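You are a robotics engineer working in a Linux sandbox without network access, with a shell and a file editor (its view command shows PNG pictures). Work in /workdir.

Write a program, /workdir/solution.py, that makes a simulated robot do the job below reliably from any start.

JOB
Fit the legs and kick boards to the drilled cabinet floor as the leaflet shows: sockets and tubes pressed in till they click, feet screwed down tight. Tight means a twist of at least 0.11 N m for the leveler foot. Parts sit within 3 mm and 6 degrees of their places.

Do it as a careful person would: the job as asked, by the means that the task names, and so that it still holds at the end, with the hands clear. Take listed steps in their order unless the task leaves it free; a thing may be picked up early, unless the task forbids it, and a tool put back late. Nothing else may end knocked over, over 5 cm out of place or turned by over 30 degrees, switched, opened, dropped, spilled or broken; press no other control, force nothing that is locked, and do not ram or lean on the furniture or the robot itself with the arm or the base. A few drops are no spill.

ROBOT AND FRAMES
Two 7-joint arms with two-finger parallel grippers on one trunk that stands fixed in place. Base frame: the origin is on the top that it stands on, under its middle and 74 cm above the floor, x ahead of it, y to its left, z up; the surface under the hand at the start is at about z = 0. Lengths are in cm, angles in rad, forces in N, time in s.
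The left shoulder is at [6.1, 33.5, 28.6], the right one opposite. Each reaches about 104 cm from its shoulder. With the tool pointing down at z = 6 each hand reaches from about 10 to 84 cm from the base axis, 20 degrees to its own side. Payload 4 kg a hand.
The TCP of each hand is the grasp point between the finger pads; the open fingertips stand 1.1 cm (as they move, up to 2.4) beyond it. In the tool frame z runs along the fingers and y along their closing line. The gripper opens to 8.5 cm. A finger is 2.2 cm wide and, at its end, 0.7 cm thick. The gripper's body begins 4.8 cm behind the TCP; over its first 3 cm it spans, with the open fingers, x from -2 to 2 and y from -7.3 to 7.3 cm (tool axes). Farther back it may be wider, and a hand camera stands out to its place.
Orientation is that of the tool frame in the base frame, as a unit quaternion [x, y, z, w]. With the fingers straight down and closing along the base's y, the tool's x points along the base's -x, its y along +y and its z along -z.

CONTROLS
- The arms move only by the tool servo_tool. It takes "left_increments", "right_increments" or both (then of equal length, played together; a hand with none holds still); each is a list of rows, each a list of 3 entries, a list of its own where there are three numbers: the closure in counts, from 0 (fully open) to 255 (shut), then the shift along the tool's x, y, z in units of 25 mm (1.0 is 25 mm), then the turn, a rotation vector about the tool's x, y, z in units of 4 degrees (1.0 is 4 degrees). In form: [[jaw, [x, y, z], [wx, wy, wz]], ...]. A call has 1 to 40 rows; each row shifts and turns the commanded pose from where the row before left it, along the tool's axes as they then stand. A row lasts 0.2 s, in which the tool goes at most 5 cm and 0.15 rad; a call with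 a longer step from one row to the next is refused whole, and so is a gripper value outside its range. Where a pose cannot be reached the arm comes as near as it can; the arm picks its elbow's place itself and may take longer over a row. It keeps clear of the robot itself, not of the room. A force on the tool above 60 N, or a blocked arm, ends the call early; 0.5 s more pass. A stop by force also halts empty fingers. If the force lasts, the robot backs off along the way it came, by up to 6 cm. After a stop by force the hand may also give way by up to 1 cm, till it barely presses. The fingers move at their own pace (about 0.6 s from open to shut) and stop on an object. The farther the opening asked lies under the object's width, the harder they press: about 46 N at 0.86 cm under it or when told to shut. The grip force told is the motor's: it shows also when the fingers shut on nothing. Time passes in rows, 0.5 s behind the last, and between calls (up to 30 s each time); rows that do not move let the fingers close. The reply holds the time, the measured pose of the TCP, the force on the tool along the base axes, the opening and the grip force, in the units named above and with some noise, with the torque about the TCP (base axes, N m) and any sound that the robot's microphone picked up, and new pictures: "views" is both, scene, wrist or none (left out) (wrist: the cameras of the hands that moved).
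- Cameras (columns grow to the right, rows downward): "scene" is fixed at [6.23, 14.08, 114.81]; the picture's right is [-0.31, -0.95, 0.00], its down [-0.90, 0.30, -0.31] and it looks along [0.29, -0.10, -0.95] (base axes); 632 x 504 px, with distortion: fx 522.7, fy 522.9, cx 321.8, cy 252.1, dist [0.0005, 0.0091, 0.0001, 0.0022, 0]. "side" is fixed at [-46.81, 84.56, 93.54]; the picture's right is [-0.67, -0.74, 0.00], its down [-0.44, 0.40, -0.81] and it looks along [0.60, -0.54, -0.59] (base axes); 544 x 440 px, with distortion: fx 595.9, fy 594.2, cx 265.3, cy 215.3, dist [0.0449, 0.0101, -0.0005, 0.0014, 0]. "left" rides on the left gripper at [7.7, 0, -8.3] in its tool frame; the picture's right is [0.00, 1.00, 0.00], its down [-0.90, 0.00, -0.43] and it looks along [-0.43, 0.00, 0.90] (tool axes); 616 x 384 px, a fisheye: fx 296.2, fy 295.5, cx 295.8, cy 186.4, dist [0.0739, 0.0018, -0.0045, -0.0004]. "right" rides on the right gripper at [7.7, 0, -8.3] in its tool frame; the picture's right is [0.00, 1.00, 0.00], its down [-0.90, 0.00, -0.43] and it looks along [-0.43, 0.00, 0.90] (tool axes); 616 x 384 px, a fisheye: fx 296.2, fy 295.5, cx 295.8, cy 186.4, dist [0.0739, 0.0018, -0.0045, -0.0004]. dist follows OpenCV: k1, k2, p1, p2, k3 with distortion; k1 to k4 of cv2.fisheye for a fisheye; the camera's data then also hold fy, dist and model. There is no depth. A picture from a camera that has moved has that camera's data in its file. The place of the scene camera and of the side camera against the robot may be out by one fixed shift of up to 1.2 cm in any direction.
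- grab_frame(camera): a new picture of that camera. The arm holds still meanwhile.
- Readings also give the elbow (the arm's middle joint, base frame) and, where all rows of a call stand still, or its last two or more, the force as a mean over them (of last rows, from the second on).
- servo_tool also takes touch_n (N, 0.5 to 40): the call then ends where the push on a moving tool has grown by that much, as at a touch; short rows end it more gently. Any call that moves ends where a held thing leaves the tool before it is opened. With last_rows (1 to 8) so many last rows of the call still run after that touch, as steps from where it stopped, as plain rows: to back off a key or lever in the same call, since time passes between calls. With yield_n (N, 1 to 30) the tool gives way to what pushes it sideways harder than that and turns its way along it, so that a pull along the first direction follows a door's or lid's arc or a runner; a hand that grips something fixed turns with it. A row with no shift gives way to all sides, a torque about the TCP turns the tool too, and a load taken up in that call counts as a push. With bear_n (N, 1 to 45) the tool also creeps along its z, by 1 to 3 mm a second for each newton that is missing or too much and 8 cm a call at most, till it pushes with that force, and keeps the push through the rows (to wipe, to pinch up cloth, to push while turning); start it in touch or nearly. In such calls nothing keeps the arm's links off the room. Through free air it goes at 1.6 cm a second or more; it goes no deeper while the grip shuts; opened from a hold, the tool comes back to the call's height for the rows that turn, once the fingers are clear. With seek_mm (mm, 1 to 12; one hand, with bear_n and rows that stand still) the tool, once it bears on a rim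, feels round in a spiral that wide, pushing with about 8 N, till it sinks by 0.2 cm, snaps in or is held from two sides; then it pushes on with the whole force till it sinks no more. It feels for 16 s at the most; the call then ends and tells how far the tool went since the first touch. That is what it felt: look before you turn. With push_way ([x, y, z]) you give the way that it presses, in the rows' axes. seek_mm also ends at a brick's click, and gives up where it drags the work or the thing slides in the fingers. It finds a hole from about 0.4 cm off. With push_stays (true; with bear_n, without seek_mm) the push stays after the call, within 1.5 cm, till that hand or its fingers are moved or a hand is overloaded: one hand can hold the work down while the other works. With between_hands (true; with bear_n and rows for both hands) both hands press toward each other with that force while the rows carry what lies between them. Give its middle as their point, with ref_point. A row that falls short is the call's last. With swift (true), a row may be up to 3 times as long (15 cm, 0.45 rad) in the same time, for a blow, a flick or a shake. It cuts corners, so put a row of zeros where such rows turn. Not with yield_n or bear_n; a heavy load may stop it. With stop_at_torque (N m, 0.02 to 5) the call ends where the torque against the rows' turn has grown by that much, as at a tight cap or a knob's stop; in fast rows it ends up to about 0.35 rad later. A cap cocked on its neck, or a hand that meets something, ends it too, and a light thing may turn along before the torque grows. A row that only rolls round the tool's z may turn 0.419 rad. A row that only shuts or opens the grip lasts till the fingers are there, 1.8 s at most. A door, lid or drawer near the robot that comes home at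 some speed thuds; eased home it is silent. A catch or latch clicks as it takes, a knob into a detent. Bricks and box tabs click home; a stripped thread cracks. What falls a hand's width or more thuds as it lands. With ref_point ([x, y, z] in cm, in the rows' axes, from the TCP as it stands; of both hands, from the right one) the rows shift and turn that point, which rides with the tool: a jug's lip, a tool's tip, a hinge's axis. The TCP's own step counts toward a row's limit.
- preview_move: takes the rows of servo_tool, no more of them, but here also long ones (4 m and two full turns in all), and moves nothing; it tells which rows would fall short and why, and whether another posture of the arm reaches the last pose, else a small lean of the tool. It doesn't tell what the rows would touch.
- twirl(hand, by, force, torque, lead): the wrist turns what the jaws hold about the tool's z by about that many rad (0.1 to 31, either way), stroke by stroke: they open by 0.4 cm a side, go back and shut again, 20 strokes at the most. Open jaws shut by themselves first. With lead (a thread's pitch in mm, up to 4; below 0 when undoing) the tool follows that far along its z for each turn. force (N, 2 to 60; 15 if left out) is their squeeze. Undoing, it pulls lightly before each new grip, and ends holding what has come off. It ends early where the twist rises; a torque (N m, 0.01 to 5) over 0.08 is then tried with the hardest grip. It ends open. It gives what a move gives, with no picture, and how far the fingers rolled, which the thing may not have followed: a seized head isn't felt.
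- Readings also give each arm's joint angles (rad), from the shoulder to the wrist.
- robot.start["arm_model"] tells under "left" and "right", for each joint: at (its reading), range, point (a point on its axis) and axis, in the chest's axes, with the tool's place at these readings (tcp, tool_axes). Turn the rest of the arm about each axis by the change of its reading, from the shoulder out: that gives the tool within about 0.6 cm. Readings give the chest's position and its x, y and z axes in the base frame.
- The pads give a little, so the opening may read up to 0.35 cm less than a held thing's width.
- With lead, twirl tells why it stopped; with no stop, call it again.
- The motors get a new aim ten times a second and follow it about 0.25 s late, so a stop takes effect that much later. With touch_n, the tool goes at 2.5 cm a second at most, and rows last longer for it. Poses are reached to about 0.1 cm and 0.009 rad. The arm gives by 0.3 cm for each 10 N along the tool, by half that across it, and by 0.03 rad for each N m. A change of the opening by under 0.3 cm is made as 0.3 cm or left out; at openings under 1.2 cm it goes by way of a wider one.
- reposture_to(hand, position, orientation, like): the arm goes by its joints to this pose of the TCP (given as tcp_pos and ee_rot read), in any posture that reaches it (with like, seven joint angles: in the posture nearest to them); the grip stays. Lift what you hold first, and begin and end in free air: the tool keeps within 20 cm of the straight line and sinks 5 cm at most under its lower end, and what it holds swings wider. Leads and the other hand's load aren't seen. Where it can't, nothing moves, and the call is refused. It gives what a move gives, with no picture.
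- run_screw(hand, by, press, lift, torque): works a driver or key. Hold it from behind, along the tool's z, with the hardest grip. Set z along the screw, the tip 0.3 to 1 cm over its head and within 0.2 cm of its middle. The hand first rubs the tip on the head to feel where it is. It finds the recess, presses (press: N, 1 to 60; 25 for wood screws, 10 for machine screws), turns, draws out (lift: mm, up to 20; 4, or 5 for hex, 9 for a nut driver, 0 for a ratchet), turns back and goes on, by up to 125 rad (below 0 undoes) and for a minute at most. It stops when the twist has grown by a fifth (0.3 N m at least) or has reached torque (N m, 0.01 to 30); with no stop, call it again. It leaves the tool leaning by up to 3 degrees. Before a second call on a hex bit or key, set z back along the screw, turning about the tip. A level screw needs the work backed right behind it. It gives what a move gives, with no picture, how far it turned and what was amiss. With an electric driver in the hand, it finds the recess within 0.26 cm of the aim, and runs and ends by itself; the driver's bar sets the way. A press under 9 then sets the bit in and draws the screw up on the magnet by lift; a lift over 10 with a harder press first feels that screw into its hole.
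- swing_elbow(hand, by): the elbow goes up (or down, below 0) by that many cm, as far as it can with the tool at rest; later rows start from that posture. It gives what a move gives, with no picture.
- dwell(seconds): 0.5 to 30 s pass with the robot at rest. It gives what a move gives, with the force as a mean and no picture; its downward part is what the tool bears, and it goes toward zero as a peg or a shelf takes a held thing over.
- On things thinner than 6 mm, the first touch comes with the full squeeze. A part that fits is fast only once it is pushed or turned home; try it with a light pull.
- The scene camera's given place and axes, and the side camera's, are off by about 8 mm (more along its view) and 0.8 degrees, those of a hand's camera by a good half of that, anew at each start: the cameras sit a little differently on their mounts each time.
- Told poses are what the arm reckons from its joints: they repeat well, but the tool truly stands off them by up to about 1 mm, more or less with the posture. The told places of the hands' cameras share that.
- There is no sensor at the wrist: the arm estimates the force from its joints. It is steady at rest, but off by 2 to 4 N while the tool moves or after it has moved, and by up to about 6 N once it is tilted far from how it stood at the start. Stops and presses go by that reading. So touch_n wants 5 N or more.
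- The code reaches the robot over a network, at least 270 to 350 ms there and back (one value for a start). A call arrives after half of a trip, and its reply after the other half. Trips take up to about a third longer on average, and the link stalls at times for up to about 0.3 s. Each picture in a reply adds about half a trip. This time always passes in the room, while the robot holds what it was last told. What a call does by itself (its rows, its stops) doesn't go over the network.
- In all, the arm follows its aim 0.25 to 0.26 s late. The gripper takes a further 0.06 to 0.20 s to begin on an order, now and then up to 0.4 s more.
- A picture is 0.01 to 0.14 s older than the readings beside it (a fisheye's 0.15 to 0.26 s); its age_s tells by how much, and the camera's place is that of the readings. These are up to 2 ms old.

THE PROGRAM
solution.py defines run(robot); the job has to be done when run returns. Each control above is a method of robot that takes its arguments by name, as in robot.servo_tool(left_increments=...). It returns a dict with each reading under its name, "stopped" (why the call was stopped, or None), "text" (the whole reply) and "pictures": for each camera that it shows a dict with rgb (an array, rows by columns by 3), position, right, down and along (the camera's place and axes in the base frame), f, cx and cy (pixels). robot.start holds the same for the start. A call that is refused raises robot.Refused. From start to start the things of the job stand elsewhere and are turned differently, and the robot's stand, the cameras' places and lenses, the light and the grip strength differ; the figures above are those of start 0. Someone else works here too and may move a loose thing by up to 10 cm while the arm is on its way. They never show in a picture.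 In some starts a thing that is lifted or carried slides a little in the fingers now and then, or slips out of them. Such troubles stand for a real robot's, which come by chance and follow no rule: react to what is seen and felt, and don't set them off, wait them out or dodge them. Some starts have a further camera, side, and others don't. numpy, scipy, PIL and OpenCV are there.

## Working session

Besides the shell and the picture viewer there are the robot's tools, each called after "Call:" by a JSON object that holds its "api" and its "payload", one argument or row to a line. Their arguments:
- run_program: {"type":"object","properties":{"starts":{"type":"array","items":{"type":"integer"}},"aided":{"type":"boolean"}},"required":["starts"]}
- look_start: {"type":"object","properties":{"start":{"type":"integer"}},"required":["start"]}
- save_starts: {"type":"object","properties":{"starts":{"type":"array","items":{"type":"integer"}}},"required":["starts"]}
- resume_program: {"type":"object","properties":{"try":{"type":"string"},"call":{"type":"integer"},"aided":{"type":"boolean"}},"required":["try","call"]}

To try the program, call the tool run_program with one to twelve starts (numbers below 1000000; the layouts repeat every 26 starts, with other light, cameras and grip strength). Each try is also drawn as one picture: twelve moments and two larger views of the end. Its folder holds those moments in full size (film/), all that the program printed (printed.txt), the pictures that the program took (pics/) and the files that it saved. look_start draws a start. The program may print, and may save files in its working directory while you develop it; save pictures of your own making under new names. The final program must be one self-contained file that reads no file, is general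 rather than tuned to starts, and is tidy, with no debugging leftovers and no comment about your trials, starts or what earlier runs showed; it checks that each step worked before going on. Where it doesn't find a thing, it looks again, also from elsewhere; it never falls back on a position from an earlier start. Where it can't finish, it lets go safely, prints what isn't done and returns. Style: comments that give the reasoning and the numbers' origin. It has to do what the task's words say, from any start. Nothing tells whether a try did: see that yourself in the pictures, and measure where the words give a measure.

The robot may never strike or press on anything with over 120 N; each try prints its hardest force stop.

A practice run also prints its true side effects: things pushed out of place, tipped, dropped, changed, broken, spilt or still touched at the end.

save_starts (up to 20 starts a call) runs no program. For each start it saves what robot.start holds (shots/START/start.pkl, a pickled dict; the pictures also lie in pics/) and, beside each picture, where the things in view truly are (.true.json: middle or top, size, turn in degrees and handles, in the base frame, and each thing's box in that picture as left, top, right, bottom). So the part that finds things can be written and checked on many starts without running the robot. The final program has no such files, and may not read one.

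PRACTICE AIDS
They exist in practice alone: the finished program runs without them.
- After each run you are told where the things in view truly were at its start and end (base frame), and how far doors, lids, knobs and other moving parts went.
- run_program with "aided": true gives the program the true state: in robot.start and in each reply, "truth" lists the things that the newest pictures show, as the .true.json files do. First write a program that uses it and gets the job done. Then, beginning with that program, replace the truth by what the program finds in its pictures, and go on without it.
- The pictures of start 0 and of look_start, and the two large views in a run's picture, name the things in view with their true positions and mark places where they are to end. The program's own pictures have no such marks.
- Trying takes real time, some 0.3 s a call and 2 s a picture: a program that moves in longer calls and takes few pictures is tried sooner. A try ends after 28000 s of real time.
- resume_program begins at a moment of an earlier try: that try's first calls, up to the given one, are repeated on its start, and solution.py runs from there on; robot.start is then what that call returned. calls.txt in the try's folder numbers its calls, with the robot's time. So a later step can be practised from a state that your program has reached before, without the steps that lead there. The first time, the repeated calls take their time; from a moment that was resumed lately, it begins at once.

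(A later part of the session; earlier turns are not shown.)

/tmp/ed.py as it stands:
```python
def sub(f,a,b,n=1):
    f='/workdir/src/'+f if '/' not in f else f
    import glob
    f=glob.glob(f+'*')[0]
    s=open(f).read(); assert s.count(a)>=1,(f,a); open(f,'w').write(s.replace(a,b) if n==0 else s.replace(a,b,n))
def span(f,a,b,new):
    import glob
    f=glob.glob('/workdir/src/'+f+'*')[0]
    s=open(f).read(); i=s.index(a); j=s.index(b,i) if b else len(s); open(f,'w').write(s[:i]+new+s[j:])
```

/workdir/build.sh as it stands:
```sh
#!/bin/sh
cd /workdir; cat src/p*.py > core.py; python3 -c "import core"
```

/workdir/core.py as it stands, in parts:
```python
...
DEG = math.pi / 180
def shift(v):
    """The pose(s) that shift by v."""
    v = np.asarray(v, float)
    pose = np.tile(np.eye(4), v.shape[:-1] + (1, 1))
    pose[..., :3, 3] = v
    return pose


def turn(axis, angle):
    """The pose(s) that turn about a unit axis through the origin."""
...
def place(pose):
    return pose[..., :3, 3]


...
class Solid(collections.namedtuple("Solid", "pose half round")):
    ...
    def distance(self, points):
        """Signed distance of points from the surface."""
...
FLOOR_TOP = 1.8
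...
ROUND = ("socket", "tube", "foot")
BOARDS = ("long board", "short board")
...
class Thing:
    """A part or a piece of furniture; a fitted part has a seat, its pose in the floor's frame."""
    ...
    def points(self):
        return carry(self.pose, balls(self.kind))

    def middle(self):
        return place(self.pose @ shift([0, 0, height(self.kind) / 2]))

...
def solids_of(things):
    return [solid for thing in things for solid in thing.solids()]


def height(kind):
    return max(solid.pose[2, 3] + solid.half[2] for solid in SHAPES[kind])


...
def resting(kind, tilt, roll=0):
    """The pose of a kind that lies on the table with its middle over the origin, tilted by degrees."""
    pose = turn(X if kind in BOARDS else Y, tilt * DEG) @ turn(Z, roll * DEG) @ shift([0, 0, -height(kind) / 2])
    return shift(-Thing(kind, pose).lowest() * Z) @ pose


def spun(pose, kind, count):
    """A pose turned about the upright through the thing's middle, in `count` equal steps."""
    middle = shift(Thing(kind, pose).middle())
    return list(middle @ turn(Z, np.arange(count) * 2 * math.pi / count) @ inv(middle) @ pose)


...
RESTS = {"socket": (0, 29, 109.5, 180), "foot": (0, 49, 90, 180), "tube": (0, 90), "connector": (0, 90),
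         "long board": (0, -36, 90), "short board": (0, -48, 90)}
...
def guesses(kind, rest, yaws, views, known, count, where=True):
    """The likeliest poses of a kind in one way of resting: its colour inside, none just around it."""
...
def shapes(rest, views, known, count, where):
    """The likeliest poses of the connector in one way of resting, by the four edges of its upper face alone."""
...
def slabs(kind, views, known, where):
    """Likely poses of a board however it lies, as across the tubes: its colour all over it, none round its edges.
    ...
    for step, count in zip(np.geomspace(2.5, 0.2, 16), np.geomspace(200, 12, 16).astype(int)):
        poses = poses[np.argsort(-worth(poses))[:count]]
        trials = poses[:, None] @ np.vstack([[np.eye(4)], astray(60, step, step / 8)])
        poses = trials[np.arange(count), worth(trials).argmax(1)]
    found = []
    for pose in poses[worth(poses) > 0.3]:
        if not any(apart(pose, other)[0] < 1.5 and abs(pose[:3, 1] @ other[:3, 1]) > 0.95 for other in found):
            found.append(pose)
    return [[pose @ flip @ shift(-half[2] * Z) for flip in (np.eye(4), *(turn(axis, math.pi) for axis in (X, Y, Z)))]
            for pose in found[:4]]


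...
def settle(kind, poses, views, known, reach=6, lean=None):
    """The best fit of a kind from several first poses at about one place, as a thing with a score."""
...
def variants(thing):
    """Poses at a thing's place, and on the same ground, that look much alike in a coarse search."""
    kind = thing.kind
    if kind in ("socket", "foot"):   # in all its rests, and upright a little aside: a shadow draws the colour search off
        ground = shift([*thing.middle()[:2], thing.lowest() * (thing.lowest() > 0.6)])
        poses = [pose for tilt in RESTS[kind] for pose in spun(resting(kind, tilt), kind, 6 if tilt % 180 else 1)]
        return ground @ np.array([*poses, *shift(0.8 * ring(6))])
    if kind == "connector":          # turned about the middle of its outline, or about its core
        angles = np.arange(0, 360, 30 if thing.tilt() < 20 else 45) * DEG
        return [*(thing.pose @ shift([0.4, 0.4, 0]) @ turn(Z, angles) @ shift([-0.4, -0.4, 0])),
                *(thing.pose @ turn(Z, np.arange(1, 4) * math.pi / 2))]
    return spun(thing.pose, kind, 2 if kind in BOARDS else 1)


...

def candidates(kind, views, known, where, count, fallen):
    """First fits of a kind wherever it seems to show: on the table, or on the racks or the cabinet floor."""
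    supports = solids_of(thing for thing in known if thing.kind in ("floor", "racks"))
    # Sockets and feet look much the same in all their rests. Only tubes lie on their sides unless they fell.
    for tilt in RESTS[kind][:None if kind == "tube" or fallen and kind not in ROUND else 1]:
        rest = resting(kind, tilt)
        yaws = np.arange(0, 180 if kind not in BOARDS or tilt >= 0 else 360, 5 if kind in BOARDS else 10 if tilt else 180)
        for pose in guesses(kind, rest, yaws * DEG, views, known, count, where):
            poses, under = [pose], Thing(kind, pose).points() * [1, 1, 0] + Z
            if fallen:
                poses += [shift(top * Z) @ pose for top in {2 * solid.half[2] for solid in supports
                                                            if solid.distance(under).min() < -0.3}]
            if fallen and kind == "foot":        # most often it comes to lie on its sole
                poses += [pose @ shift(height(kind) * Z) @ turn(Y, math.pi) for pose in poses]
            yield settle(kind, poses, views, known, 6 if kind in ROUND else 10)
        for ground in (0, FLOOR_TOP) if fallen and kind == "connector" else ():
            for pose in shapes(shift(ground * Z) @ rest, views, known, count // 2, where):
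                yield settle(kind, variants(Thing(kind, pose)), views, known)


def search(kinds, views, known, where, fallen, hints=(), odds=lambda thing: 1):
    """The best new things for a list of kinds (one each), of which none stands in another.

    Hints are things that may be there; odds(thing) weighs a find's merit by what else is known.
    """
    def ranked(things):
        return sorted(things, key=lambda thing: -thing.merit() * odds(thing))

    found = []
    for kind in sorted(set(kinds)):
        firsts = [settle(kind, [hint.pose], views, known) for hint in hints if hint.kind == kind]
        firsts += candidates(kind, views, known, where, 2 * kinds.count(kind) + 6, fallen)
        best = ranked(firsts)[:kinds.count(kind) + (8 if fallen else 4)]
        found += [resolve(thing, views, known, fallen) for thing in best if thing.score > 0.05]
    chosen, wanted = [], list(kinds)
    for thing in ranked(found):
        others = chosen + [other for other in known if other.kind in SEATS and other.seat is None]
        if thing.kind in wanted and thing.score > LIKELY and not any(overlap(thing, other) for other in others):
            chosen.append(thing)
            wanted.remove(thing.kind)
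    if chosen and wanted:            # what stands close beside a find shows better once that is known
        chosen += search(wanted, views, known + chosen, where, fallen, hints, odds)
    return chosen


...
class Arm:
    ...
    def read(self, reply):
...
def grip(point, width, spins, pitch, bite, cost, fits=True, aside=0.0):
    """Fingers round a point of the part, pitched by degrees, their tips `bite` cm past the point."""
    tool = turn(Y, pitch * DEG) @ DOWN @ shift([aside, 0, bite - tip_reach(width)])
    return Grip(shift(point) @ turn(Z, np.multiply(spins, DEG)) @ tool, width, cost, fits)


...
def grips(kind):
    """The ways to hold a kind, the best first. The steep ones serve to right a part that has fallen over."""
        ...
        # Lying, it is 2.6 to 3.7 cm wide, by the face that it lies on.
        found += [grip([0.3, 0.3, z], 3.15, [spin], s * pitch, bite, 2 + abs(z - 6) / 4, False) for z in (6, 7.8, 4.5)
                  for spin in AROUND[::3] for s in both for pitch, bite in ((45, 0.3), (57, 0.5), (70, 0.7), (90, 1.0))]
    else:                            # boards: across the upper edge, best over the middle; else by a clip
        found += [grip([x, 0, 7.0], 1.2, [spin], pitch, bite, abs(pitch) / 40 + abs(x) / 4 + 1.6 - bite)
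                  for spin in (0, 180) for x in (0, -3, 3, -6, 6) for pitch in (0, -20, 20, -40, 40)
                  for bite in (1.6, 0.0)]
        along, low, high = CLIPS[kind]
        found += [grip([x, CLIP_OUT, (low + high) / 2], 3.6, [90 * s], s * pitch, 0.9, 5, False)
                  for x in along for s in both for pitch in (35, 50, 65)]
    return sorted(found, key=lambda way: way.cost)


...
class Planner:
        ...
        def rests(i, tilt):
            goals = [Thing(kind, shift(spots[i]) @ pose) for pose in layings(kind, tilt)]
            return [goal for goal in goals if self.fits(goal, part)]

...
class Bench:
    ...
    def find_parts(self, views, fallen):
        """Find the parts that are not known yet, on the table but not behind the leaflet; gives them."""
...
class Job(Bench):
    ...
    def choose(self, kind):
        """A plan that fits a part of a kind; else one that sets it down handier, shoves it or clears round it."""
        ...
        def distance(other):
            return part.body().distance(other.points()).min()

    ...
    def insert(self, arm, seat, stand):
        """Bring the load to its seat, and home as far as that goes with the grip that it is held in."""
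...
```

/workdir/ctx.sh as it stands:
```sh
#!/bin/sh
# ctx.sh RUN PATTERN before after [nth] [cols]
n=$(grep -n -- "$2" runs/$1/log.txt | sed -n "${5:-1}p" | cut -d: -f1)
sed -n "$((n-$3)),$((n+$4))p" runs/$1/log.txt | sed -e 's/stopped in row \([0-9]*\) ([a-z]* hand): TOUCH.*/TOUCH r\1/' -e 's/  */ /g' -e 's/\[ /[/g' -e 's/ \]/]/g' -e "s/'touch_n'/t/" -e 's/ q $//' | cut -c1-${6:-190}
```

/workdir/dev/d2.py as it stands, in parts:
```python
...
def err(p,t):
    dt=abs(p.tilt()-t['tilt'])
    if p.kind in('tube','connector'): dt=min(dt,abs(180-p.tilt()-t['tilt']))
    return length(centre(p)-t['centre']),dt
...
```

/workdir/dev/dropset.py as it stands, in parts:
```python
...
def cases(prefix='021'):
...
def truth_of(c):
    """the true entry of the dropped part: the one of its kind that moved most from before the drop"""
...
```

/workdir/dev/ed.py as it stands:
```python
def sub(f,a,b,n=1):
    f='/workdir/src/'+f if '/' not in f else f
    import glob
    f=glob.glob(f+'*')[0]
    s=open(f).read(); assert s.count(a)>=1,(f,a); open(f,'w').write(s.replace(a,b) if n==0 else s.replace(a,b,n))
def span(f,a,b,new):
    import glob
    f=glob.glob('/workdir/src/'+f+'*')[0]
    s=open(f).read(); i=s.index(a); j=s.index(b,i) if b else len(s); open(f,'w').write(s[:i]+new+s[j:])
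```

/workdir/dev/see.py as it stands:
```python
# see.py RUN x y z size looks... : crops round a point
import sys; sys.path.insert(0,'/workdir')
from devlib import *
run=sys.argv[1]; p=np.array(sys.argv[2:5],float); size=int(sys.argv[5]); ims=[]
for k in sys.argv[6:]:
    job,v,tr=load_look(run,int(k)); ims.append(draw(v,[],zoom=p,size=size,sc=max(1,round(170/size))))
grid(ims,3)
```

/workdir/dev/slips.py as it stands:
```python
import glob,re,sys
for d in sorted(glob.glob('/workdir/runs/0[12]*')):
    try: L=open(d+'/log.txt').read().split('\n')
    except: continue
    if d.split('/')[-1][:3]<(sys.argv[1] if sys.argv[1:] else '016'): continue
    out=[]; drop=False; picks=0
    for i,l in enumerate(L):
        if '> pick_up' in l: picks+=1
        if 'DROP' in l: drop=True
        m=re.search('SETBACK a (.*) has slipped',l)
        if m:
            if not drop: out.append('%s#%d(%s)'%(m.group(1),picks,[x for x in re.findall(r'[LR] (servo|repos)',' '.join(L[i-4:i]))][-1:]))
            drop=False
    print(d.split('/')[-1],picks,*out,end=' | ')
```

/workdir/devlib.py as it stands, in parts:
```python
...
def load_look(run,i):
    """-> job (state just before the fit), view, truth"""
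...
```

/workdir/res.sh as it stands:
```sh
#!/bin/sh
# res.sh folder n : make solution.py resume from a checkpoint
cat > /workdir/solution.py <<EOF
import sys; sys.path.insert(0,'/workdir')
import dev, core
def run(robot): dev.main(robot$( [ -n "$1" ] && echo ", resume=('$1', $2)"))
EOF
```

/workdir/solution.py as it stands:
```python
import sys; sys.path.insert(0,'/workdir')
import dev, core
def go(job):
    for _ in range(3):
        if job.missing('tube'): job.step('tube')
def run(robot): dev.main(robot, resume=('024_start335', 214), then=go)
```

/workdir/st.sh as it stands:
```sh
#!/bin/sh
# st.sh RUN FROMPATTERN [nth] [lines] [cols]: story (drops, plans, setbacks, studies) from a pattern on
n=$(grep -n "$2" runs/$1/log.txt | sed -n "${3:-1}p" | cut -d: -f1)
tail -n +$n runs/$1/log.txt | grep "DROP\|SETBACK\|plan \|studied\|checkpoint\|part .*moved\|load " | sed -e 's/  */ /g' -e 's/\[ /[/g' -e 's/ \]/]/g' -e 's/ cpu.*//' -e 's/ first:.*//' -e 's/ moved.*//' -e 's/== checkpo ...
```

View /workdir/v/a.png

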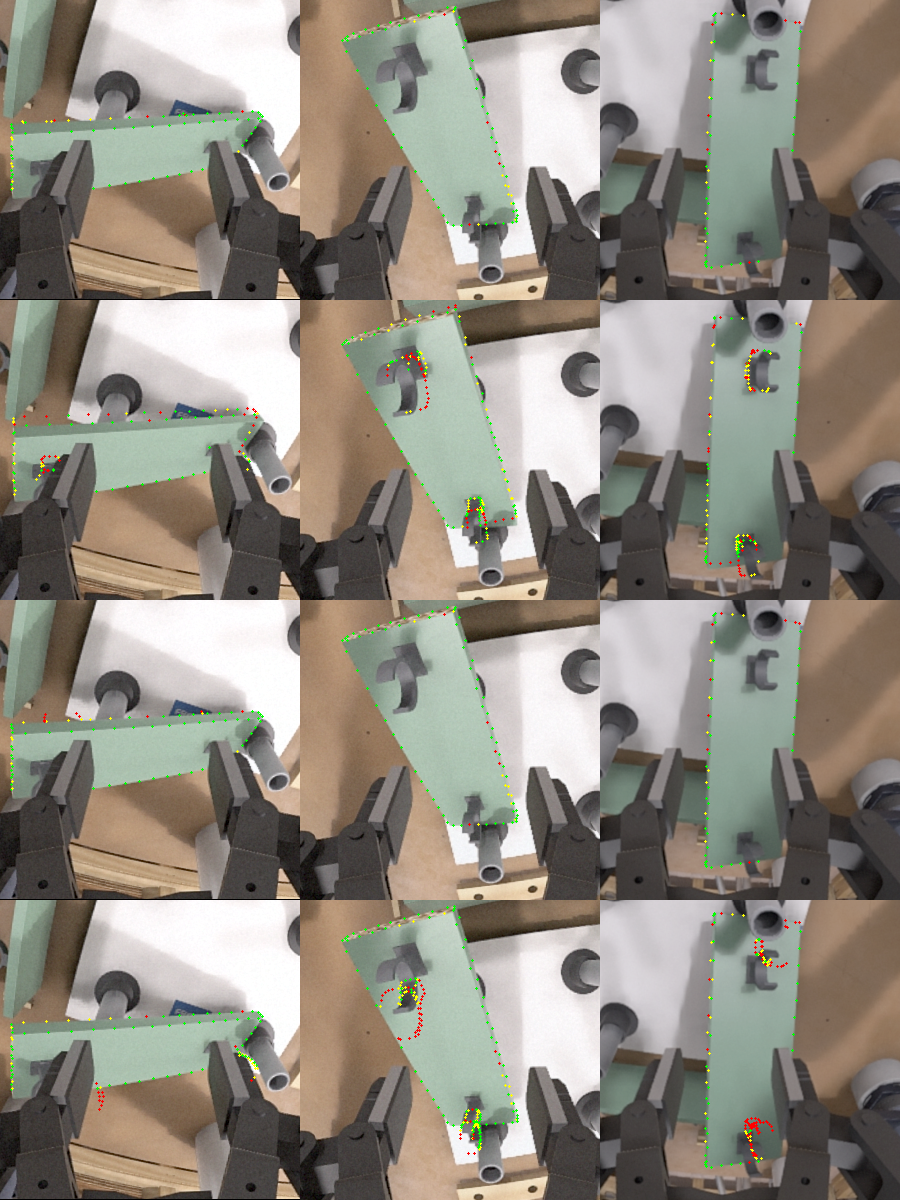

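```bash
cd /workdir && python3 - <<'E'
exec(open('/workdir/dev/ed.py').read())
sub('p3','''    return [[pose @ flip @ shift(-half[2] * Z) for flip in (np.eye(4), *(turn(axis, math.pi) for axis in (X, Y, Z)))]
            for pose in found[:4]]
''','''    return [pose @ shift(-half[2] * Z) for pose in found[:4]]
''')
sub('p3','''    return spun(thing.pose, kind, 2 if kind in BOARDS else 1)
''','''    if kind in BOARDS:               # the same slab, with its clips elsewhere
        return [thing.pose, *(thing.pose @ shift(4.5 * Z) @ turn(axis, math.pi) @ shift(-4.5 * Z) for axis in (X, Y, Z))]
    return [thing.pose]
''')
span('p3','def candidates(','def search(','''def candidates(kind, views, known, where, count, fallen):
    """First fits of a kind wherever it seems to show: on the table, or on what it may have fallen on."""
    supports = solids_of(thing for thing in known if thing.kind in ("floor", "racks"))
    # Sockets and feet look much the same in all their rests. Only tubes lie on their sides unless they fell.
    for tilt in RESTS[kind][:None if kind == "tube" or fallen and kind == "connector" else 1]:
        rest, yaws = resting(kind, tilt), np.arange(0, 180, 5 if kind in BOARDS else 10 if tilt else 180) * DEG
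        for pose in guesses(kind, rest, yaws, views, known, count, where):
            poses, under = [pose], Thing(kind, pose).points() * [1, 1, 0] + Z
            if fallen:
                poses += [shift(top * Z) @ pose for top in {2 * solid.half[2] for solid in supports
                                                            if solid.distance(under).min() < -0.3}]
            if fallen and kind == "foot":        # most often it comes to lie on its sole
                poses += [pose @ shift(height(kind) * Z) @ turn(Y, math.pi) for pose in poses]
            yield settle(kind, poses, views, known, 6 if kind in ROUND else 10)
        for ground in (0, FLOOR_TOP) if fallen and kind == "connector" else ():
            for pose in shapes(shift(ground * Z) @ rest, views, known, count // 2, where):
                yield settle(kind, variants(Thing(kind, pose)), views, known)
    if fallen and kind in BOARDS:
        for pose in slabs(kind, views, known, where):
            yield settle(kind, variants(Thing(kind, pose)), views, known, 10, 0.25)


''')
E
./build.sh; cat dev/dropset.py; cat > /tmp/t.py <<'E'
import sys,os; os.environ['OMP_NUM_THREADS']='1'; sys.path.insert(0,'/workdir/dev')
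import d2
from d2 import *
d2.C=[c for p in ('021','022','023') for c in cases(p) if c['kind'] in BOARDS]
with mp.Pool(2) as P:
    for r in P.map(d2.one,range(len(d2.C)),1): print(r[0],'ok ' if r[2] else 'BAD',r[1],'%.0fs'%r[4])
job,v,tr=load_look('024_start326',57); t=[t for t in load_look('024_start326',56)[2] if 'long' in t['name']][0]
p=job.find_parts([load_look('024_start326',k)[1] for k in range(55,58)],True)[0]; print(err(p,t),p.score)
E
python3 /tmp/t.py
```

```text
# the drop dataset: one case per DROP: state at the first look of the review, views, truth of the dropped part
import sys,re; sys.path.insert(0,'/workdir')
from devlib import *
def cases(prefix='021'):
    out=[]
    for d in sorted(glob.glob('/workdir/runs/'+prefix+'*')):
        cur=None
        for l in open(d+'/log.txt'):
            m=re.search(r'DROP ([a-z ]+) from \[(.*?)\]',l) or re.search(r'SETBACK a ([a-z ]+) has slipped()',l)
            if m and not(cur and not cur['looks']): cur=dict(run=d.split('/')[-1],kind=m.group(1),looks=[],studies=[]); out.append(cur)
            if 'checkpoint' in l or '> finish' in l: cur=None
            m=re.search(r'look (\d+)',l)
            if m and cur: cur['looks'].append(int(m.group(1)))
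            m=re.search(r'studied (\d) \w+ ([a-z ]+) \[(.*?)\]',l)
            if m and cur: cur['studies'].append((m.group(2),np.array(m.group(3).split(),float),cur['looks'][-int(m.group(1)):]))
    return [c for c in out if c['looks']]
def centre(p):
    if p.kind in BOARDS: return place(p.pose@shift([0,2.35,4.5]))
    if p.kind=='connector': return place(p.pose@shift([.4,.4,4.5]))
    return p.middle()
def truth_of(c):
    """the true entry of the dropped part: the one of its kind that moved most from before the drop"""
    d='/workdir/runs/'+c['run']; seen=[]
    job=patch(pickle.loads(pickle.load(open(f"{d}/look{c['looks'][0]:03d}.pkl",'rb'))['state']))
    for k in c['looks']:
        seen+=[t for t in pickle.load(open(f'{d}/look{k:03d}.pkl','rb'))['truth'] if KIND.get(t['name'])==c['kind']]
    known=[centre(p) for p in job.parts if p.kind==c['kind']]
    seen=[t for t in seen if all(length(k-t['centre'])>2.5 for k in known)]
    return min(seen,key=lambda t:length((job.focus.middle()-t['centre'])[:2])) if seen else None, job
if __name__=='__main__':
    for i,c in enumerate(cases(*sys.argv[1:])):
        t,job=truth_of(c)
        print(i,c['run'][9:],c['looks'][0],len(c['looks']),c['kind'][:4],t and '%.0f z%.1f t%d'%(length((job.focus.middle()-t['centre'])[:2]),t['centre'][2],t['tilt']),end=' | ')
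0 ok  long board t87 z4.6: first d 0.1 tilt 86 sc 0.53 | study d 0.1 tilt 86 sc 0.54 6s
1 ok  short board t87 z3.7: first d 0.1 tilt 87 sc 0.52 | study d 0.1 tilt 87 sc 0.54 5s
2 ok  long board t38 z4.3: first d 0.1 tilt 37 sc 0.58 | study d 0.2 tilt 37 sc 0.73 5s
3 ok  short board t0 z6.3: first d 0.1 tilt 0 sc 0.64 | study d 0.1 tilt 0 sc 0.56 6s
4 ok  long board t0 z4.5: first d 0.1 tilt 0 sc 0.65 | study d 0.1 tilt 0 sc 0.68 6s
5 ok  short board t0 z6.3: first d 0.1 tilt 0 sc 0.51 | study d 0.1 tilt 0 sc 0.45 6s
6 ok  long board t0 z4.5: first d 0.1 tilt 0 sc 0.53 | study d 0.2 tilt 0 sc 0.59 6s
7 ok  short board t0 z4.5: first d 0.0 tilt 1 sc 0.49 | study d 0.0 tilt 1 sc 0.54 6s
8 ok  long board t25 z3.3: first d 0.1 tilt 25 sc 0.57 3s
9 ok  short board t0 z4.5: first d 0.2 tilt 0 sc 0.73 | study d 0.2 tilt 0 sc 0.56 5s
10 ok  long board t0 z4.5: first d 0.1 tilt 0 sc 0.67 | study d 0.1 tilt 0 sc 0.70 5s
11 ok  short board t42 z2.2: first d 0.2 tilt 41 sc 0.56 | study d 0.2 tilt 41 sc 0.65 4s
12 ok  short board t0 z4.5: first d 0.1 tilt 0 sc 0.55 | study d 0.1 tilt 0 sc 0.57 6s
13 ok  long board t85 z4.2: first d 0.1 tilt 84 sc 0.49 | study d 0.1 tilt 84 sc 0.45 10s
14 ok  long board t23 z3.5: first d 0.1 tilt 23 sc 0.68 | study d 0.1 tilt 23 sc 0.75 3s
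15 ok  short board t90 z4.5: first d 0.2 tilt 91 sc 0.57 | study d 0.2 tilt 91 sc 0.54 4s
16 ok  long board t0 z4.5: first d 0.1 tilt 0 sc 0.62 | study d 0.1 tilt 0 sc 0.54 7s
17 ok  long board t0 z4.5: first d 0.1 tilt 0 sc 0.53 | study d 0.1 tilt 0 sc 0.48 6s
18 ok  short board t7 z4.2: first d 0.2 tilt 7 sc 0.59 | study d 0.2 tilt 7 sc 0.59 5s
19 ok  long board t0 z4.5: first d 0.1 tilt 0 sc 0.58 | study d 0.1 tilt 0 sc 0.54 6s
20 ok  short board t0 z4.5: first d 0.1 tilt 0 sc 0.60 | study d 0.1 tilt 0 sc 0.59 6s
(np.float64(0.09693816332097797), 0.0002477530326387978) 0.4604581235778704
```

```bash
cd /workdir && cat > dev/b2.py <<'E'
import sys,os; sys.path.insert(0,'/workdir/dev')
from d2 import *
job,v,tr=load_look('024_start326',57)
p=job.find_parts([load_look('024_start326',k)[1] for k in range(55,58)],True)[0]
def tell(job,kind):
  for i in range(5):
    t=time.process_time()
    try: plan=job.choose(kind)
    except Setback as e: print(e); break
    h=inv(plan.part.pose)@plan.pick.tool
    print(plan.arm.side,plan.part.kind,'cost %.1f grip %.1f'%(plan.cost,plan.grip.cost),'at',place(h),'z',h[:3,2],'->',plan.goal.middle(),round(plan.goal.tilt()),'SHOVE' if plan.put is None else 'seat' if plan.goal.seat is not None else 'stage','%.0fs'%(time.process_time()-t))
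    if plan.goal.seat is not None: break
    plan.part.pose=plan.goal.pose
print(p.pose); tell(job,'long board')
E
python3 dev/b2.py; ./st.sh 023_start216 "DROP long" 1 22 170
```

```text
[[  0.1   -0.18  -0.98  30.7 ]
 [ -0.87  -0.49  -0.   -12.52]
 [ -0.48   0.85  -0.21  10.56]
 [  0.     0.     0.     1.  ]]
left long board cost 11.6 grip 5.0 at [-10.6    5.05   5.02] z [ 0.   -0.77 -0.64] -> [60.  15.   4.5] 0 stage 2s
left long board cost 1.6 grip 0.0 at [-0.    0.    7.87] z [ 0. -0. -1.] -> [ 24.01 -18.32   6.28] 0 seat 0s
 DROP long board from [9.49 13.59 19.62]
 !! SETBACK a long board has slipped out of the fingers
 part short board [13.73 13.46 4.51] tilt 0.0 sc 0.10 ERR [-4.67 3.56 0.31] ttilt 77 dyaw 5.7
 part short board [18.5 9.93 4.04] tilt 76.7 sc 0.52 ERR [0.1 0.03 -0.16] ttilt 77 dyaw 0.5
 studied 3 kept short board [18.5 9.93 4.04] tilt 76.7 sc 0.52 ERR [0.1 0.03 -0.16] ttilt 77 dyaw 0.5
 part long board [8.26 22.83 4.18] tilt 84.9 sc 0.44 ERR [0.06 0.03 -0.02] ttilt 85 dyaw -0.3
 studied 3 kept long board [8.26 22.83 4.18] tilt 84.9 sc 0.44 ERR [0.06 0.03 -0.02] ttilt 85 dyaw -0.3
== 392 long board t 1035.0
 plan right cost 9.9 grip 1.9 [8.46 22.99 1.85] -> [11.03 24.54 1.85] SHOVE tilt 85 z [0. 0. -1.] [0. 0. -1.] open 0.0 0.0
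 part long board [8.38 23.03 4.18] tilt 84.9 sc 0.31 ERR [0.18 0.23 -0.02] ttilt 85 dyaw -0.9
 part short board [18.45 9.9 4.07] tilt 76.7 sc 0.46 ERR [0.05 -0. -0.13] ttilt 77 dyaw 0.6
 part long board [10.79 24.38 4.2] tilt 84.9 sc 0.13 ERR [2.59 1.58 0.] ttilt 85 dyaw -0.9
 part long board [8.24 22.8 4.15] tilt 85.0 sc 0.44 ERR [0.04 0. -0.05] ttilt 85 dyaw -0.3
 studied 2 kept long board [8.24 22.8 4.15] tilt 85.0 sc 0.44 ERR [0.04 0. -0.05] ttilt 85 dyaw -0.3
== 418 long board t 1142.0
 plan right cost 10.4 grip 1.9 [8.45 22.96 1.81] -> [11.87 25.02 1.81] SHOVE tilt 85 z [-0. -0. -1.] [-0. -0. -1.] open 0.0 0.0
 part long board [8.83 22.67 4.15] tilt 85.0 sc 0.37 ERR [0.63 -0.13 -0.05] ttilt 85 dyaw -0.4
 part short board [18.48 9.93 4.06] tilt 76.7 sc 0.50 ERR [0.08 0.03 -0.14] ttilt 77 dyaw 0.5
 part long board [11.7 24.88 4.14] tilt 85.0 sc 0.07 ERR [3.5 2.08 -0.06] ttilt 85 dyaw -0.4
 part long board [8.34 22.79 4.21] tilt 84.8 sc 0.47 ERR [0.14 -0.01 0.01] ttilt 85 dyaw -0.3
 studied 3 kept long board [8.34 22.79 4.21] tilt 84.8 sc 0.47 ERR [0.14 -0.01 0.01] ttilt 85 dyaw -0.3
== 452 long board t 1265.0
```

```bash
cd /workdir && for f in runs/02[123]*/log.txt; do grep -n "plan .* grip 5.0" $f | cut -d: -f1 | while read n; do echo "-- $f $(sed -n ${n}p $f | sed -e 's/  */ /g' | cut -c1-150)"; tail -n +$n $f | head -30 | awk '/checkpoint/{exit} {print}' | grep "load \|SETBACK\|servo1 .* w [23]\.[0-9]*" | sed -e 's/  */ /g' | cut -c1-170; done; done
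```

```text
-- runs/023_start216/log.txt  plan right cost 11.2 grip 5.0 [ 8.54 22.96 1.87] -> [ 18. -27. 4.5] STAGE tilt 0 z [-0.03 -0.34 -0.94] [-0.64 -0.64 -0.42] open 6.2 5.0
 #459 1286s R servo1 at [18.45 20.16 7.71] off [-0.03 -0.02 -0.01] F [-1.3 0.3 1.1] w 3.68 q 
 load long board [ 19.61 -25.35 8.42] tilt 0.3 sc 0.17 ERR [-0.69 -1.25 -4.18] ttilt 101 dyaw 4.8 change [-0.05 0.02 0.01] [-0.1 -0.1 0.2]
 !! SETBACK a long board has been set down by feel
-- runs/023_start216/log.txt  plan left cost 9.0 grip 5.0 [ 16.33 -18.06 0.52] -> [ 60. -51. 4.5] STAGE tilt 0 z [ 0.48 0.42 -0.77] [-0. -0.77 -0.64] open 6.2 5.0
 #506 1447s L servo1 at [ 9.04 -10.25 5.66] off [-0.02 -0.06 -0.03] F [-0.5 -0.8 1.7] w 3.72 q 
 load long board [ 60.01 -48.72 7.35] tilt 3.2 sc 0.40 ERR [-0.09 -0.12 -1.45] ttilt 0 dyaw -0.1 change [-0.22 -0.14 0.53] [0.6 3.3 1. ]
-- runs/023_start216/log.txt  plan right cost 8.0 grip 5.0 [18.83 9.51 1.78] -> [ 63. -48. 4.5] STAGE tilt 0 z [-0.36 0.27 -0.89] [ 0.54 -0.54 -0.64] open 6.2 5.0
 #559 1592s R servo1 at [25.37 15.43 7. ] off [-0.06 0.02 -0.04] F [-0.1 -1.2 -0.3] w 3.68 q 
 !! SETBACK the right arm refuses a move: it found no way there; nothing moved
 load short board [ 61.37 -46.36 8.49] tilt 0.1 sc 0.69 ERR [ 0.07 -0.06 -0.11] ttilt 0 dyaw -0.8 change [-0.01 0.02 -0.01] [ 0.2 -0. -0.2]
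-- runs/023_start224/log.txt  plan left cost 7.5 grip 5.0 [38.26 46.84 2.18] -> [39. 63. 4.5] STAGE tilt 0 z [-0.01 -0.82 -0.57] [ 0.57 -0. -0.82] open 6.2 5.0
 #431 1128s L servo1 at [29.73 49.43 6.86] off [-0.02 -0.02 -0.04] F [ 0.9 -2.5 0.2] w 3.68 q 
 load short board [36.64 62.99 8.51] tilt 0.8 sc 0.64 ERR [-0.06 -0.01 -0.09] ttilt 0 dyaw -0.6 change [-0.14 0.04 -0.04] [-0.4 0.3 -0.4]
```

```bash
cd /workdir && cat > /tmp/t.py <<'E'
import sys,os; sys.path.insert(0,'/workdir/dev')
from dropset import *
for pre in ('019','020','021','022','023','024'):
  for i,c in enumerate(cases(pre)):
    t,job=truth_of(c)
    if c['kind'] in('foot','connector','tube') and (t is None or t['centre'][2]>5.5): print(pre,i,c['run'],c['kind'],c['looks'][:4],t and (t['centre'],t['tilt']),job.focus.middle())
print(sum(c['kind']=='foot' for pre in ('019','020','021','022','023','024') for c in cases(pre)))
E
python3 /tmp/t.py; python3 dev/slips.py 2>&1 | tail -32 | cut -c1-140
```

```text
021 61 021_start9 tube [39, 40, 41, 42] ([39.6, 17.2, 6.4], 0) [39.6  17.23 13.61]
022 4 022_start210 tube [57, 58, 59, 60] ([39.4, 6.0, 6.4], 0) [40.14  5.12 12.9 ]
022 6 022_start210 foot [111, 112, 113, 114] ([46.2, -3.5, 12.1], 109) [45.36 -4.38 15.47]
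38
016_start1 0 | 016_start11 0 tube#0(['servo']) | 016_start12 0 | 016_start14 0 | 016_start18 0 | 016_start21 0 | 016_start23 0 tube#0(['serv
```

```bash
cd /workdir && python3 dev/see.py 022_start210 46.2 -3.5 12.1 70 111 112 113; ./ctx.sh 022_start210 "DROP foot" 3 1 1 170;  python3 dev/slips.py 2>&1 | tr '|' '\n' | grep -c foot;  python3 dev/slips.py 2>&1 | tr '|' '\n' | sed 's/(\[[^]]*\])//g' | grep '#' | tr '\n' ';'
```

```text
 > insert right 
 #492 1379s R repos at [51.25 -9.1 17.08] off [-0.01 -0.08 0.] F [-0.1 -1.4 1.8] w 4.72 q [0.5 0.6 0. 1.5 0. 1.1 -1.8] 
 #493 1382s R repos at [45.23 -4.47 17.19] off [0.02 -0.03 0.01] F [0.2 -1.6 0.7] w 4.72 q [0.6 0.5 0. 1.6 -0. 1. -2.3] 
 DROP foot from [45.22 -4.46 15.13]
 #494 1384s R servo3 at [45.24 -4.47 17.18] off [0.01 -0.03 0.02] F [0.2 -1.7 1.2] w 7.28
0
 016_start11 0 tube#0 ; 016_start23 0 tube#0 ; 016_start4 0 tube#0 tube#0 ; 016_start5 0 connector#0 ; 019_start14 5 socket#3 ; 019_start21 17 socket#2 tube#8 long board#11 ; 019_start5 16 tube#6 ; 022_start210 25 socket#4 tube#10 short board#15 ; 023_start216 30 tube#11 tube#12 ; 023_start224 23 tube#10 ; 023_start225 25 tube#10 long board#16 ; 024_start326 11 long board#11 ; 024_start337 18 tube#8 ;
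```

View /workdir/v/a.png

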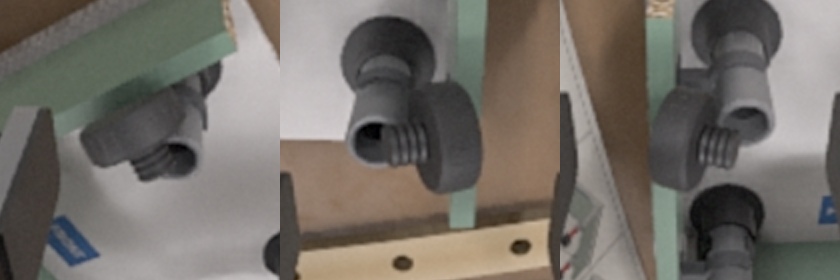

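```bash
cd /workdir && python3 - <<'E'
exec(open('/workdir/dev/ed.py').read())
sub('p5','[90 * s], s * pitch, 0.9, 5, False)','[90 * s], s * pitch, 0.9, abs(x) / 2, False)')
E
./build.sh; ./res.sh 024_start326 301; python3 dev/b2.py | tail -2; ls runs/024_start326/state0301.pkl
```

```text
left long board cost 11.9 grip 5.3 at [-10.6    5.05   5.02] z [ 0.   -0.77 -0.64] -> [60.  15.   4.5] 0 stage 2s
left long board cost 1.6 grip 0.0 at [-0.    0.    7.87] z [ 0. -0. -1.] -> [ 24.01 -18.32   6.28] 0 seat 0s
runs/024_start326/state0301.pkl
```

Call:
{"api": "resume_program", "payload": {
  "try": "024_start326",
  "call": 301,
  "aided": true
}}

```text
start 326: the program ran to its end; ended at 1974 s after 289 calls; force stops 0; side effects: none; picture: runs/026_start326/film.png
truly, at the start (base frame, cm): drilled cabinet floor middle [35.5, -17.0, 0.9], turned -90.0 degrees; long kick board middle [29.4, 29.8, 4.5], turned -12.0 degrees; short kick board middle [35.7, 5.8, 4.5], turned 3.0 degrees; corner connector middle [24.5, 14.0, 4.5], turned 61.0 degrees; leveler socket middle [17.1, -20.7, 2.1], turned -11.0 degrees; leveler socket middle [33.2, -39.5, 2.3], turned -90.0 degrees; leveler socket middle [41.8, -39.5, 2.3], turned -90.0 degrees; leveler socket middle [50.4, -39.5, 2.3], turned -90.0 degrees; leveler tube middle [9.3, -45.5, 1.4], turned -115.0 degrees; leveler tube middle [17.4, -31.8, 1.4], turned 95.0 degrees; leveler tube middle [51.5, -26.3, 1.4], turned 70.0 degrees; leveler tube middle [23.8, -63.0, 1.4], turned -94.0 degrees; leveler foot middle [12.6, -59.9, 1.7], turned 171.0 degrees; leveler foot middle [37.5, -65.9, 1.7], turned 40.0 degrees; leveler foot middle [53.0, -66.4, 1.7], turned 90.0 degrees; leveler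 foot middle [50.4, -55.0, 1.9], turned -90.0 degrees
truly, at the end (base frame, cm): drilled cabinet floor middle [35.1, -17.0, 0.9], turned -92.0 degrees; long kick board middle [26.0, -17.8, 6.3], turned -92.0 degrees; short kick board middle [36.7, -5.9, 6.3], turned 178.0 degrees; corner connector middle [24.6, -3.6, 6.3], turned -92.0 degrees; leveler socket middle [42.3, -26.8, 2.7], turned 80.0 degrees; leveler socket middle [28.0, -7.2, 2.7], turned 59.0 degrees; leveler socket middle [27.3, -26.2, 2.7], turned -89.0 degrees; leveler socket middle [43.0, -7.8, 2.7], turned -117.0 degrees; leveler tube middle [27.3, -26.2, 6.9], turned -62.0 degrees; leveler tube middle [43.0, -7.8, 6.9], turned 42.0 degrees; leveler tube middle [28.0, -7.2, 6.9], turned -3.0 degrees; leveler tube middle [42.3, -26.8, 6.9], turned -62.0 degrees; leveler foot middle [27.3, -26.2, 11.6], turned -144.0 degrees; leveler foot middle [42.3, -26.8, 11.6], turned 173.0 degrees; leveler foot middle [43.0, -7.8, 11.6], turned 89.0 degrees; leveler foot middle [28.0, -7.2, 11.5], turned 77.0 degrees
Setback: a long board is not to be seen.
Setback: a long board has been set down by feel.
Setback: a connector has slipped out of the fingers.
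t 1973.5 calls 590 cpu 59
```

```bash
cd /workdir
./st.sh 026_start326 "plan " 1 24 190; ./ctx.sh 026_start326 "by feel" 16 0 1 190
```

```text
 plan left cost 12.0 grip 5.3 [26.27 -12.47 9.6] -> [60. 15. 4.5] STAGE tilt 0 z [0.77 0.38 -0.52] [-0.54 -0.54 -0.64] open 6.2 5.0
 part long board [26.11 -13.43 11.64] tilt 102.0 sc 0.46 ERR [0.31 0.27 -0.06] ttilt 102 dyaw -0.3
 load long board [61.81 16.8 8.43] tilt 0.5 sc 0.51 ERR [-0.29 -0.1 -0.57] ttilt 3 dyaw -1.4 change [-0.16 0.01 -0.02] [0.1 0.3 -0.2]
 !! SETBACK a long board has been set down by feel
 part short board [35.86 5.88 4.44] tilt 0.0 sc 0.59 ERR [0.16 0.08 -0.06] ttilt 0 dyaw 0.1
 part connector [24.7 14. 4.47] tilt 0.0 sc 0.68 ERR [0.2 0. -0.03] ttilt 0 dyaw 3.4
 part long board [61.8 16.62 4.49] tilt 0.3 sc 0.70 ERR [-0. 0.12 -0.01] ttilt 0 dyaw -0.1
 studied 3 kept long board [61.8 16.62 4.49] tilt 0.3 sc 0.70 ERR [-0. 0.12 -0.01] ttilt 0 dyaw -0.1
== 345 long board t 996.4
 plan left cost 1.7 grip 0.0 [60.16 14.93 4.48] -> [24.05 -18.26 6.25] seat tilt 0 z [0.01 0. -1.] [0. -0. -1.] open 3.8 2.5999999999999996
 part long board [61.88 16.65 4.47] tilt 0.3 sc 0.67 ERR [0.08 0.15 -0.03] ttilt 0 dyaw -0.3
 load long board [26.43 -18.17 14.43] tilt 0.4 sc 0.69 ERR [0.13 0.03 0.43] ttilt 0 dyaw 0.5 change [0.01 0.07 0.] [0.4 -0.1 -0.]
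== 365 long board t 1042.8
== 374 short board t 1060.9
 plan right cost 1.1 grip 0.0 [35.99 3.53 4.44] -> [36.7 -3.64 6.32] seat tilt 0 z [-0. 0. -1.] [0. 0. -1.] open 3.8 2.5999999999999996
 part short board [35.71 5.89 4.43] tilt 0.0 sc 0.64 ERR [0.01 0.09 -0.07] ttilt 0 dyaw 0.1
 load short board [36.69 -5.97 12.69] tilt 0.2 sc 0.73 ERR [-0.01 -0.07 -0.11] ttilt 0 dyaw -0.1 change [0.01 0.03 0.02] [0.3 -0.2 0.1]
== 392 connector t 1111.0
 plan right cost 0.5 grip 0.0 [24.89 13.47 4.47] -> [24.01 -3.69 8.68] seat tilt 0 z [-0. 0. -1.] [0. 0. -1.] open 5.18 3.98
 part connector [24.66 14.06 4.45] tilt 0.0 sc 0.73 ERR [0.16 0.06 -0.05] ttilt 0 dyaw 0.3
 !! SETBACK a connector has slipped out of the fingers
 part connector [22.29 20.43 1.23] tilt 90.0 sc 0.68 ERR [0.09 0.03 -0.07] ttilt 90 dyaw -0.7
 studied 3 kept connector [22.29 20.43 1.23] tilt 90.0 sc 0.68 ERR [0.09 0.03 -0.07] ttilt 90 dyaw -0.7
== 416 connector t 1188.2
 #321 look 6 left
 part long board [26.11 -13.43 11.64] tilt 102.0 sc 0.46 ERR [0.31 0.27 -0.06] ttilt 102 dyaw -0.3 moved [0.26 0.19 0.04]
 > pick_up 
 #322 923s L servo8 {t: 12} at [24.27 -7.16 22.05] off [-0.05 -0.02 -0.06] F [4.4 -2. -0.5] w 6.21
 #323 926s L servo7 {t: 8} at [24.08 -5.53 18.99] off [-0.05 0.02 -0.07] F [3.4 -1.9 -0.2] w 6.21
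 #324 928s L servo1 at [24.07 -5.56 18.97] off [-0.04 0.05 -0.05] F [3.5 -2.2 -0.3] w 3.67
 #325 929s L servo4 at [24.11 -5.49 25.96] off [-0.08 -0.02 -0.04] F [3.8 -2. -3.2] w 3.67
 > set_down left long board 
 #326 933s L repos at [47.14 26.61 47.54] off [0.04 -0.01 -0.07] F [1.9 -1.4 -2.8] w 3.67 q [0.8 0.4 0.8 0.9 0. 1.9 2.] 
 #327 937s L repos at [56.09 26.1 8.98] off [-0.02 -0.04 0.04] F [-3.3 -1.4 -3.2] w 3.72 q [-0.2 1.2 -0. 0.8 -0.5 1.8 2.5] 
 #328 look 7 left
 load long board [61.81 16.8 8.43] tilt 0.5 sc 0.51 ERR [-0.29 -0.1 -0.57] ttilt 3 dyaw -1.4 change [-0.16 0.01 -0.02] [0.1 0.3 -0.2]
 #329 939s L servo6 {t: 10} at [56. 26.01 6.07] off [0.04 0.01 0.01] F [-3.1 -1.6 -3.] w 3.72
 #330 943s L servo17 {t: 6} at [56.04 26.03 4.42] off [-0. -0.01 -0.84] F [-3.2 -1.4 -2.2] w 3.72 q TOUCH r15
 #331 944s L servo1 at [56.02 25.94 4.46] off [0.02 0.09 -0.04] F [-2.8 -2.3 -0.8] w 5.03
 #332 946s L servo4 at [56. 25.98 11.44] off [0.02 0.07 -0.02] F [-2.3 -1.5 -0.8] w 5.03
 !! SETBACK a long board has been set down by feel
```

```bash
cd /workdir && awk 'length>120{print FILENAME":"FNR": "$0}' src/p*.py; cat dev/smoke.py | head -40; cat dev/ed.py
```

```text
src/p3_vision.py:201:     for view in views:               # edges as vectors of twice their angle, in pictures four times finer than the cells
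src/p3_vision.py:215:             side = np.exp(-((local[..., axis] - sign * half[axis]) / 0.35) ** 2) * (np.abs(local[..., 1 - axis]) < half[1 - axis])
src/p3_vision.py:464:     if kind in ("socket", "foot"):   # in all its rests, and upright a little aside: a shadow draws the colour search off
src/p3_vision.py:473:         return [thing.pose, *(thing.pose @ shift(4.5 * Z) @ turn(axis, math.pi) @ shift(-4.5 * Z) for axis in (X, Y, Z))]
src/p5_plan.py:32:         found += [grip([0, 0, 2.7], 4.78, AROUND, s * pitch, 0.4, 1 + pitch / 40) for pitch in (10, 20, 35) for s in both]
src/p5_plan.py:223:             poke = grip(tips + 1.1 * math.sin(abs(pitch) * DEG) * Z, 0, [bearing + spin], pitch, 0, cost + abs(pitch) / 40)
src/p6_bench.py:216:             found.append((fit(floor, views, self.cover(floor, *riders), [spread, spread, 0.1, 0.003, 0.003, spread / 25],
src/p6_bench.py:324:                 tube.bore += sign * (22 / length(eye)) ** 2 * np.clip(max(light[3:]) - min(light[:3]) - 0.12, -0.12, 0.4)
src/p6_bench.py:330:         for ends, turns in (((1, 0), (0, -20, 20, -35, 35)), ((1,), (20, -20, 0, 35, -35)), ((0,), (-20, 20, 0, -35, 35))):
# offline smoke test: a kinematic robot that shows the saved survey pictures nearest to its camera
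import sys; sys.path.insert(0,'/workdir')
import os; os.makedirs('/tmp/smoke',exist_ok=True); os.chdir('/tmp/smoke')
from devlib import *
import builtins, ast
src=open('/workdir/core.py').read(); tree=ast.parse(src)
names={n.id for n in ast.walk(tree) if isinstance(n,ast.Name) and isinstance(n.ctx,ast.Store)}|{a.arg for n in ast.walk(tree) if isinstance(n,ast.arguments) for a in n.args+n.kwonlyargs+[x for x in (n.vararg,n.kwarg) if x]}|{n.name for n in ast.walk(tree) if isinstance(n,ast.ExceptHandler)}|{n.name for n in ast.walk(tree) if isinstance(n,ast.FunctionDef)}|set(vars(core))|set(dir(builtins))
print('undefined',{n.id for n in ast.walk(tree) if isinstance(n,ast.Name)}-names)
attrs={n.attr for n in ast.walk(tree) if isinstance(n,ast.Attribute) and isinstance(n.value,ast.Name) and n.value.id in('self','arm','part','planner')}
known={n.attr for n in ast.walk(tree) if isinstance(n,ast.Attribute) and isinstance(n.ctx,ast.Store)}|{a for c in (Job,Arm,Thing,Planner,View,Chain,Solid) for a in dir(c)}
print('unknown attrs',attrs-known)
used={n.id for n in ast.walk(tree) if isinstance(n,ast.Name) and isinstance(n.ctx,ast.Load)}|{n.attr for n in ast.walk(tree) if isinstance(n,ast.Attribute)}
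print('unused',[n.name for n in ast.walk(tree) if isinstance(n,ast.FunctionDef) and n.name not in used and not n.name.startswith('__')],'long lines',sum(len(l)>120 for l in src.split('\n')))
job,views,tr=offline(int(sys.argv[1]) if sys.argv[1:] else 0)
job.find_floor(views); job.find_furniture(views); job.find_parts(views,False); print(len(job.parts))
job.look_from=lambda arms,cams:[views[len(cams)%len(views)]]
for a in job.arms: a.fingers=lambda o:None
gone=[job.loose(k)[0] for k in ORDER]; job.parts=[p for p in job.parts if p not in gone]; job.focus=gone[0]
job.look_over=lambda *a:(Bench.look_over(job,*a),list(views))[1]
job.review(gone[0].middle()); print([(p.kind,round(p.score,2)) for p in job.parts[-6:]],len(job.parts))
def sub(f,a,b,n=1):
    f='/workdir/src/'+f if '/' not in f else f
    import glob
    f=glob.glob(f+'*')[0]
    s=open(f).read(); assert s.count(a)>=1,(f,a); open(f,'w').write(s.replace(a,b) if n==0 else s.replace(a,b,n))
def span(f,a,b,new):
    import glob
    f=glob.glob('/workdir/src/'+f+'*')[0]
    s=open(f).read(); i=s.index(a); j=s.index(b,i) if b else len(s); open(f,'w').write(s[:i]+new+s[j:])
```

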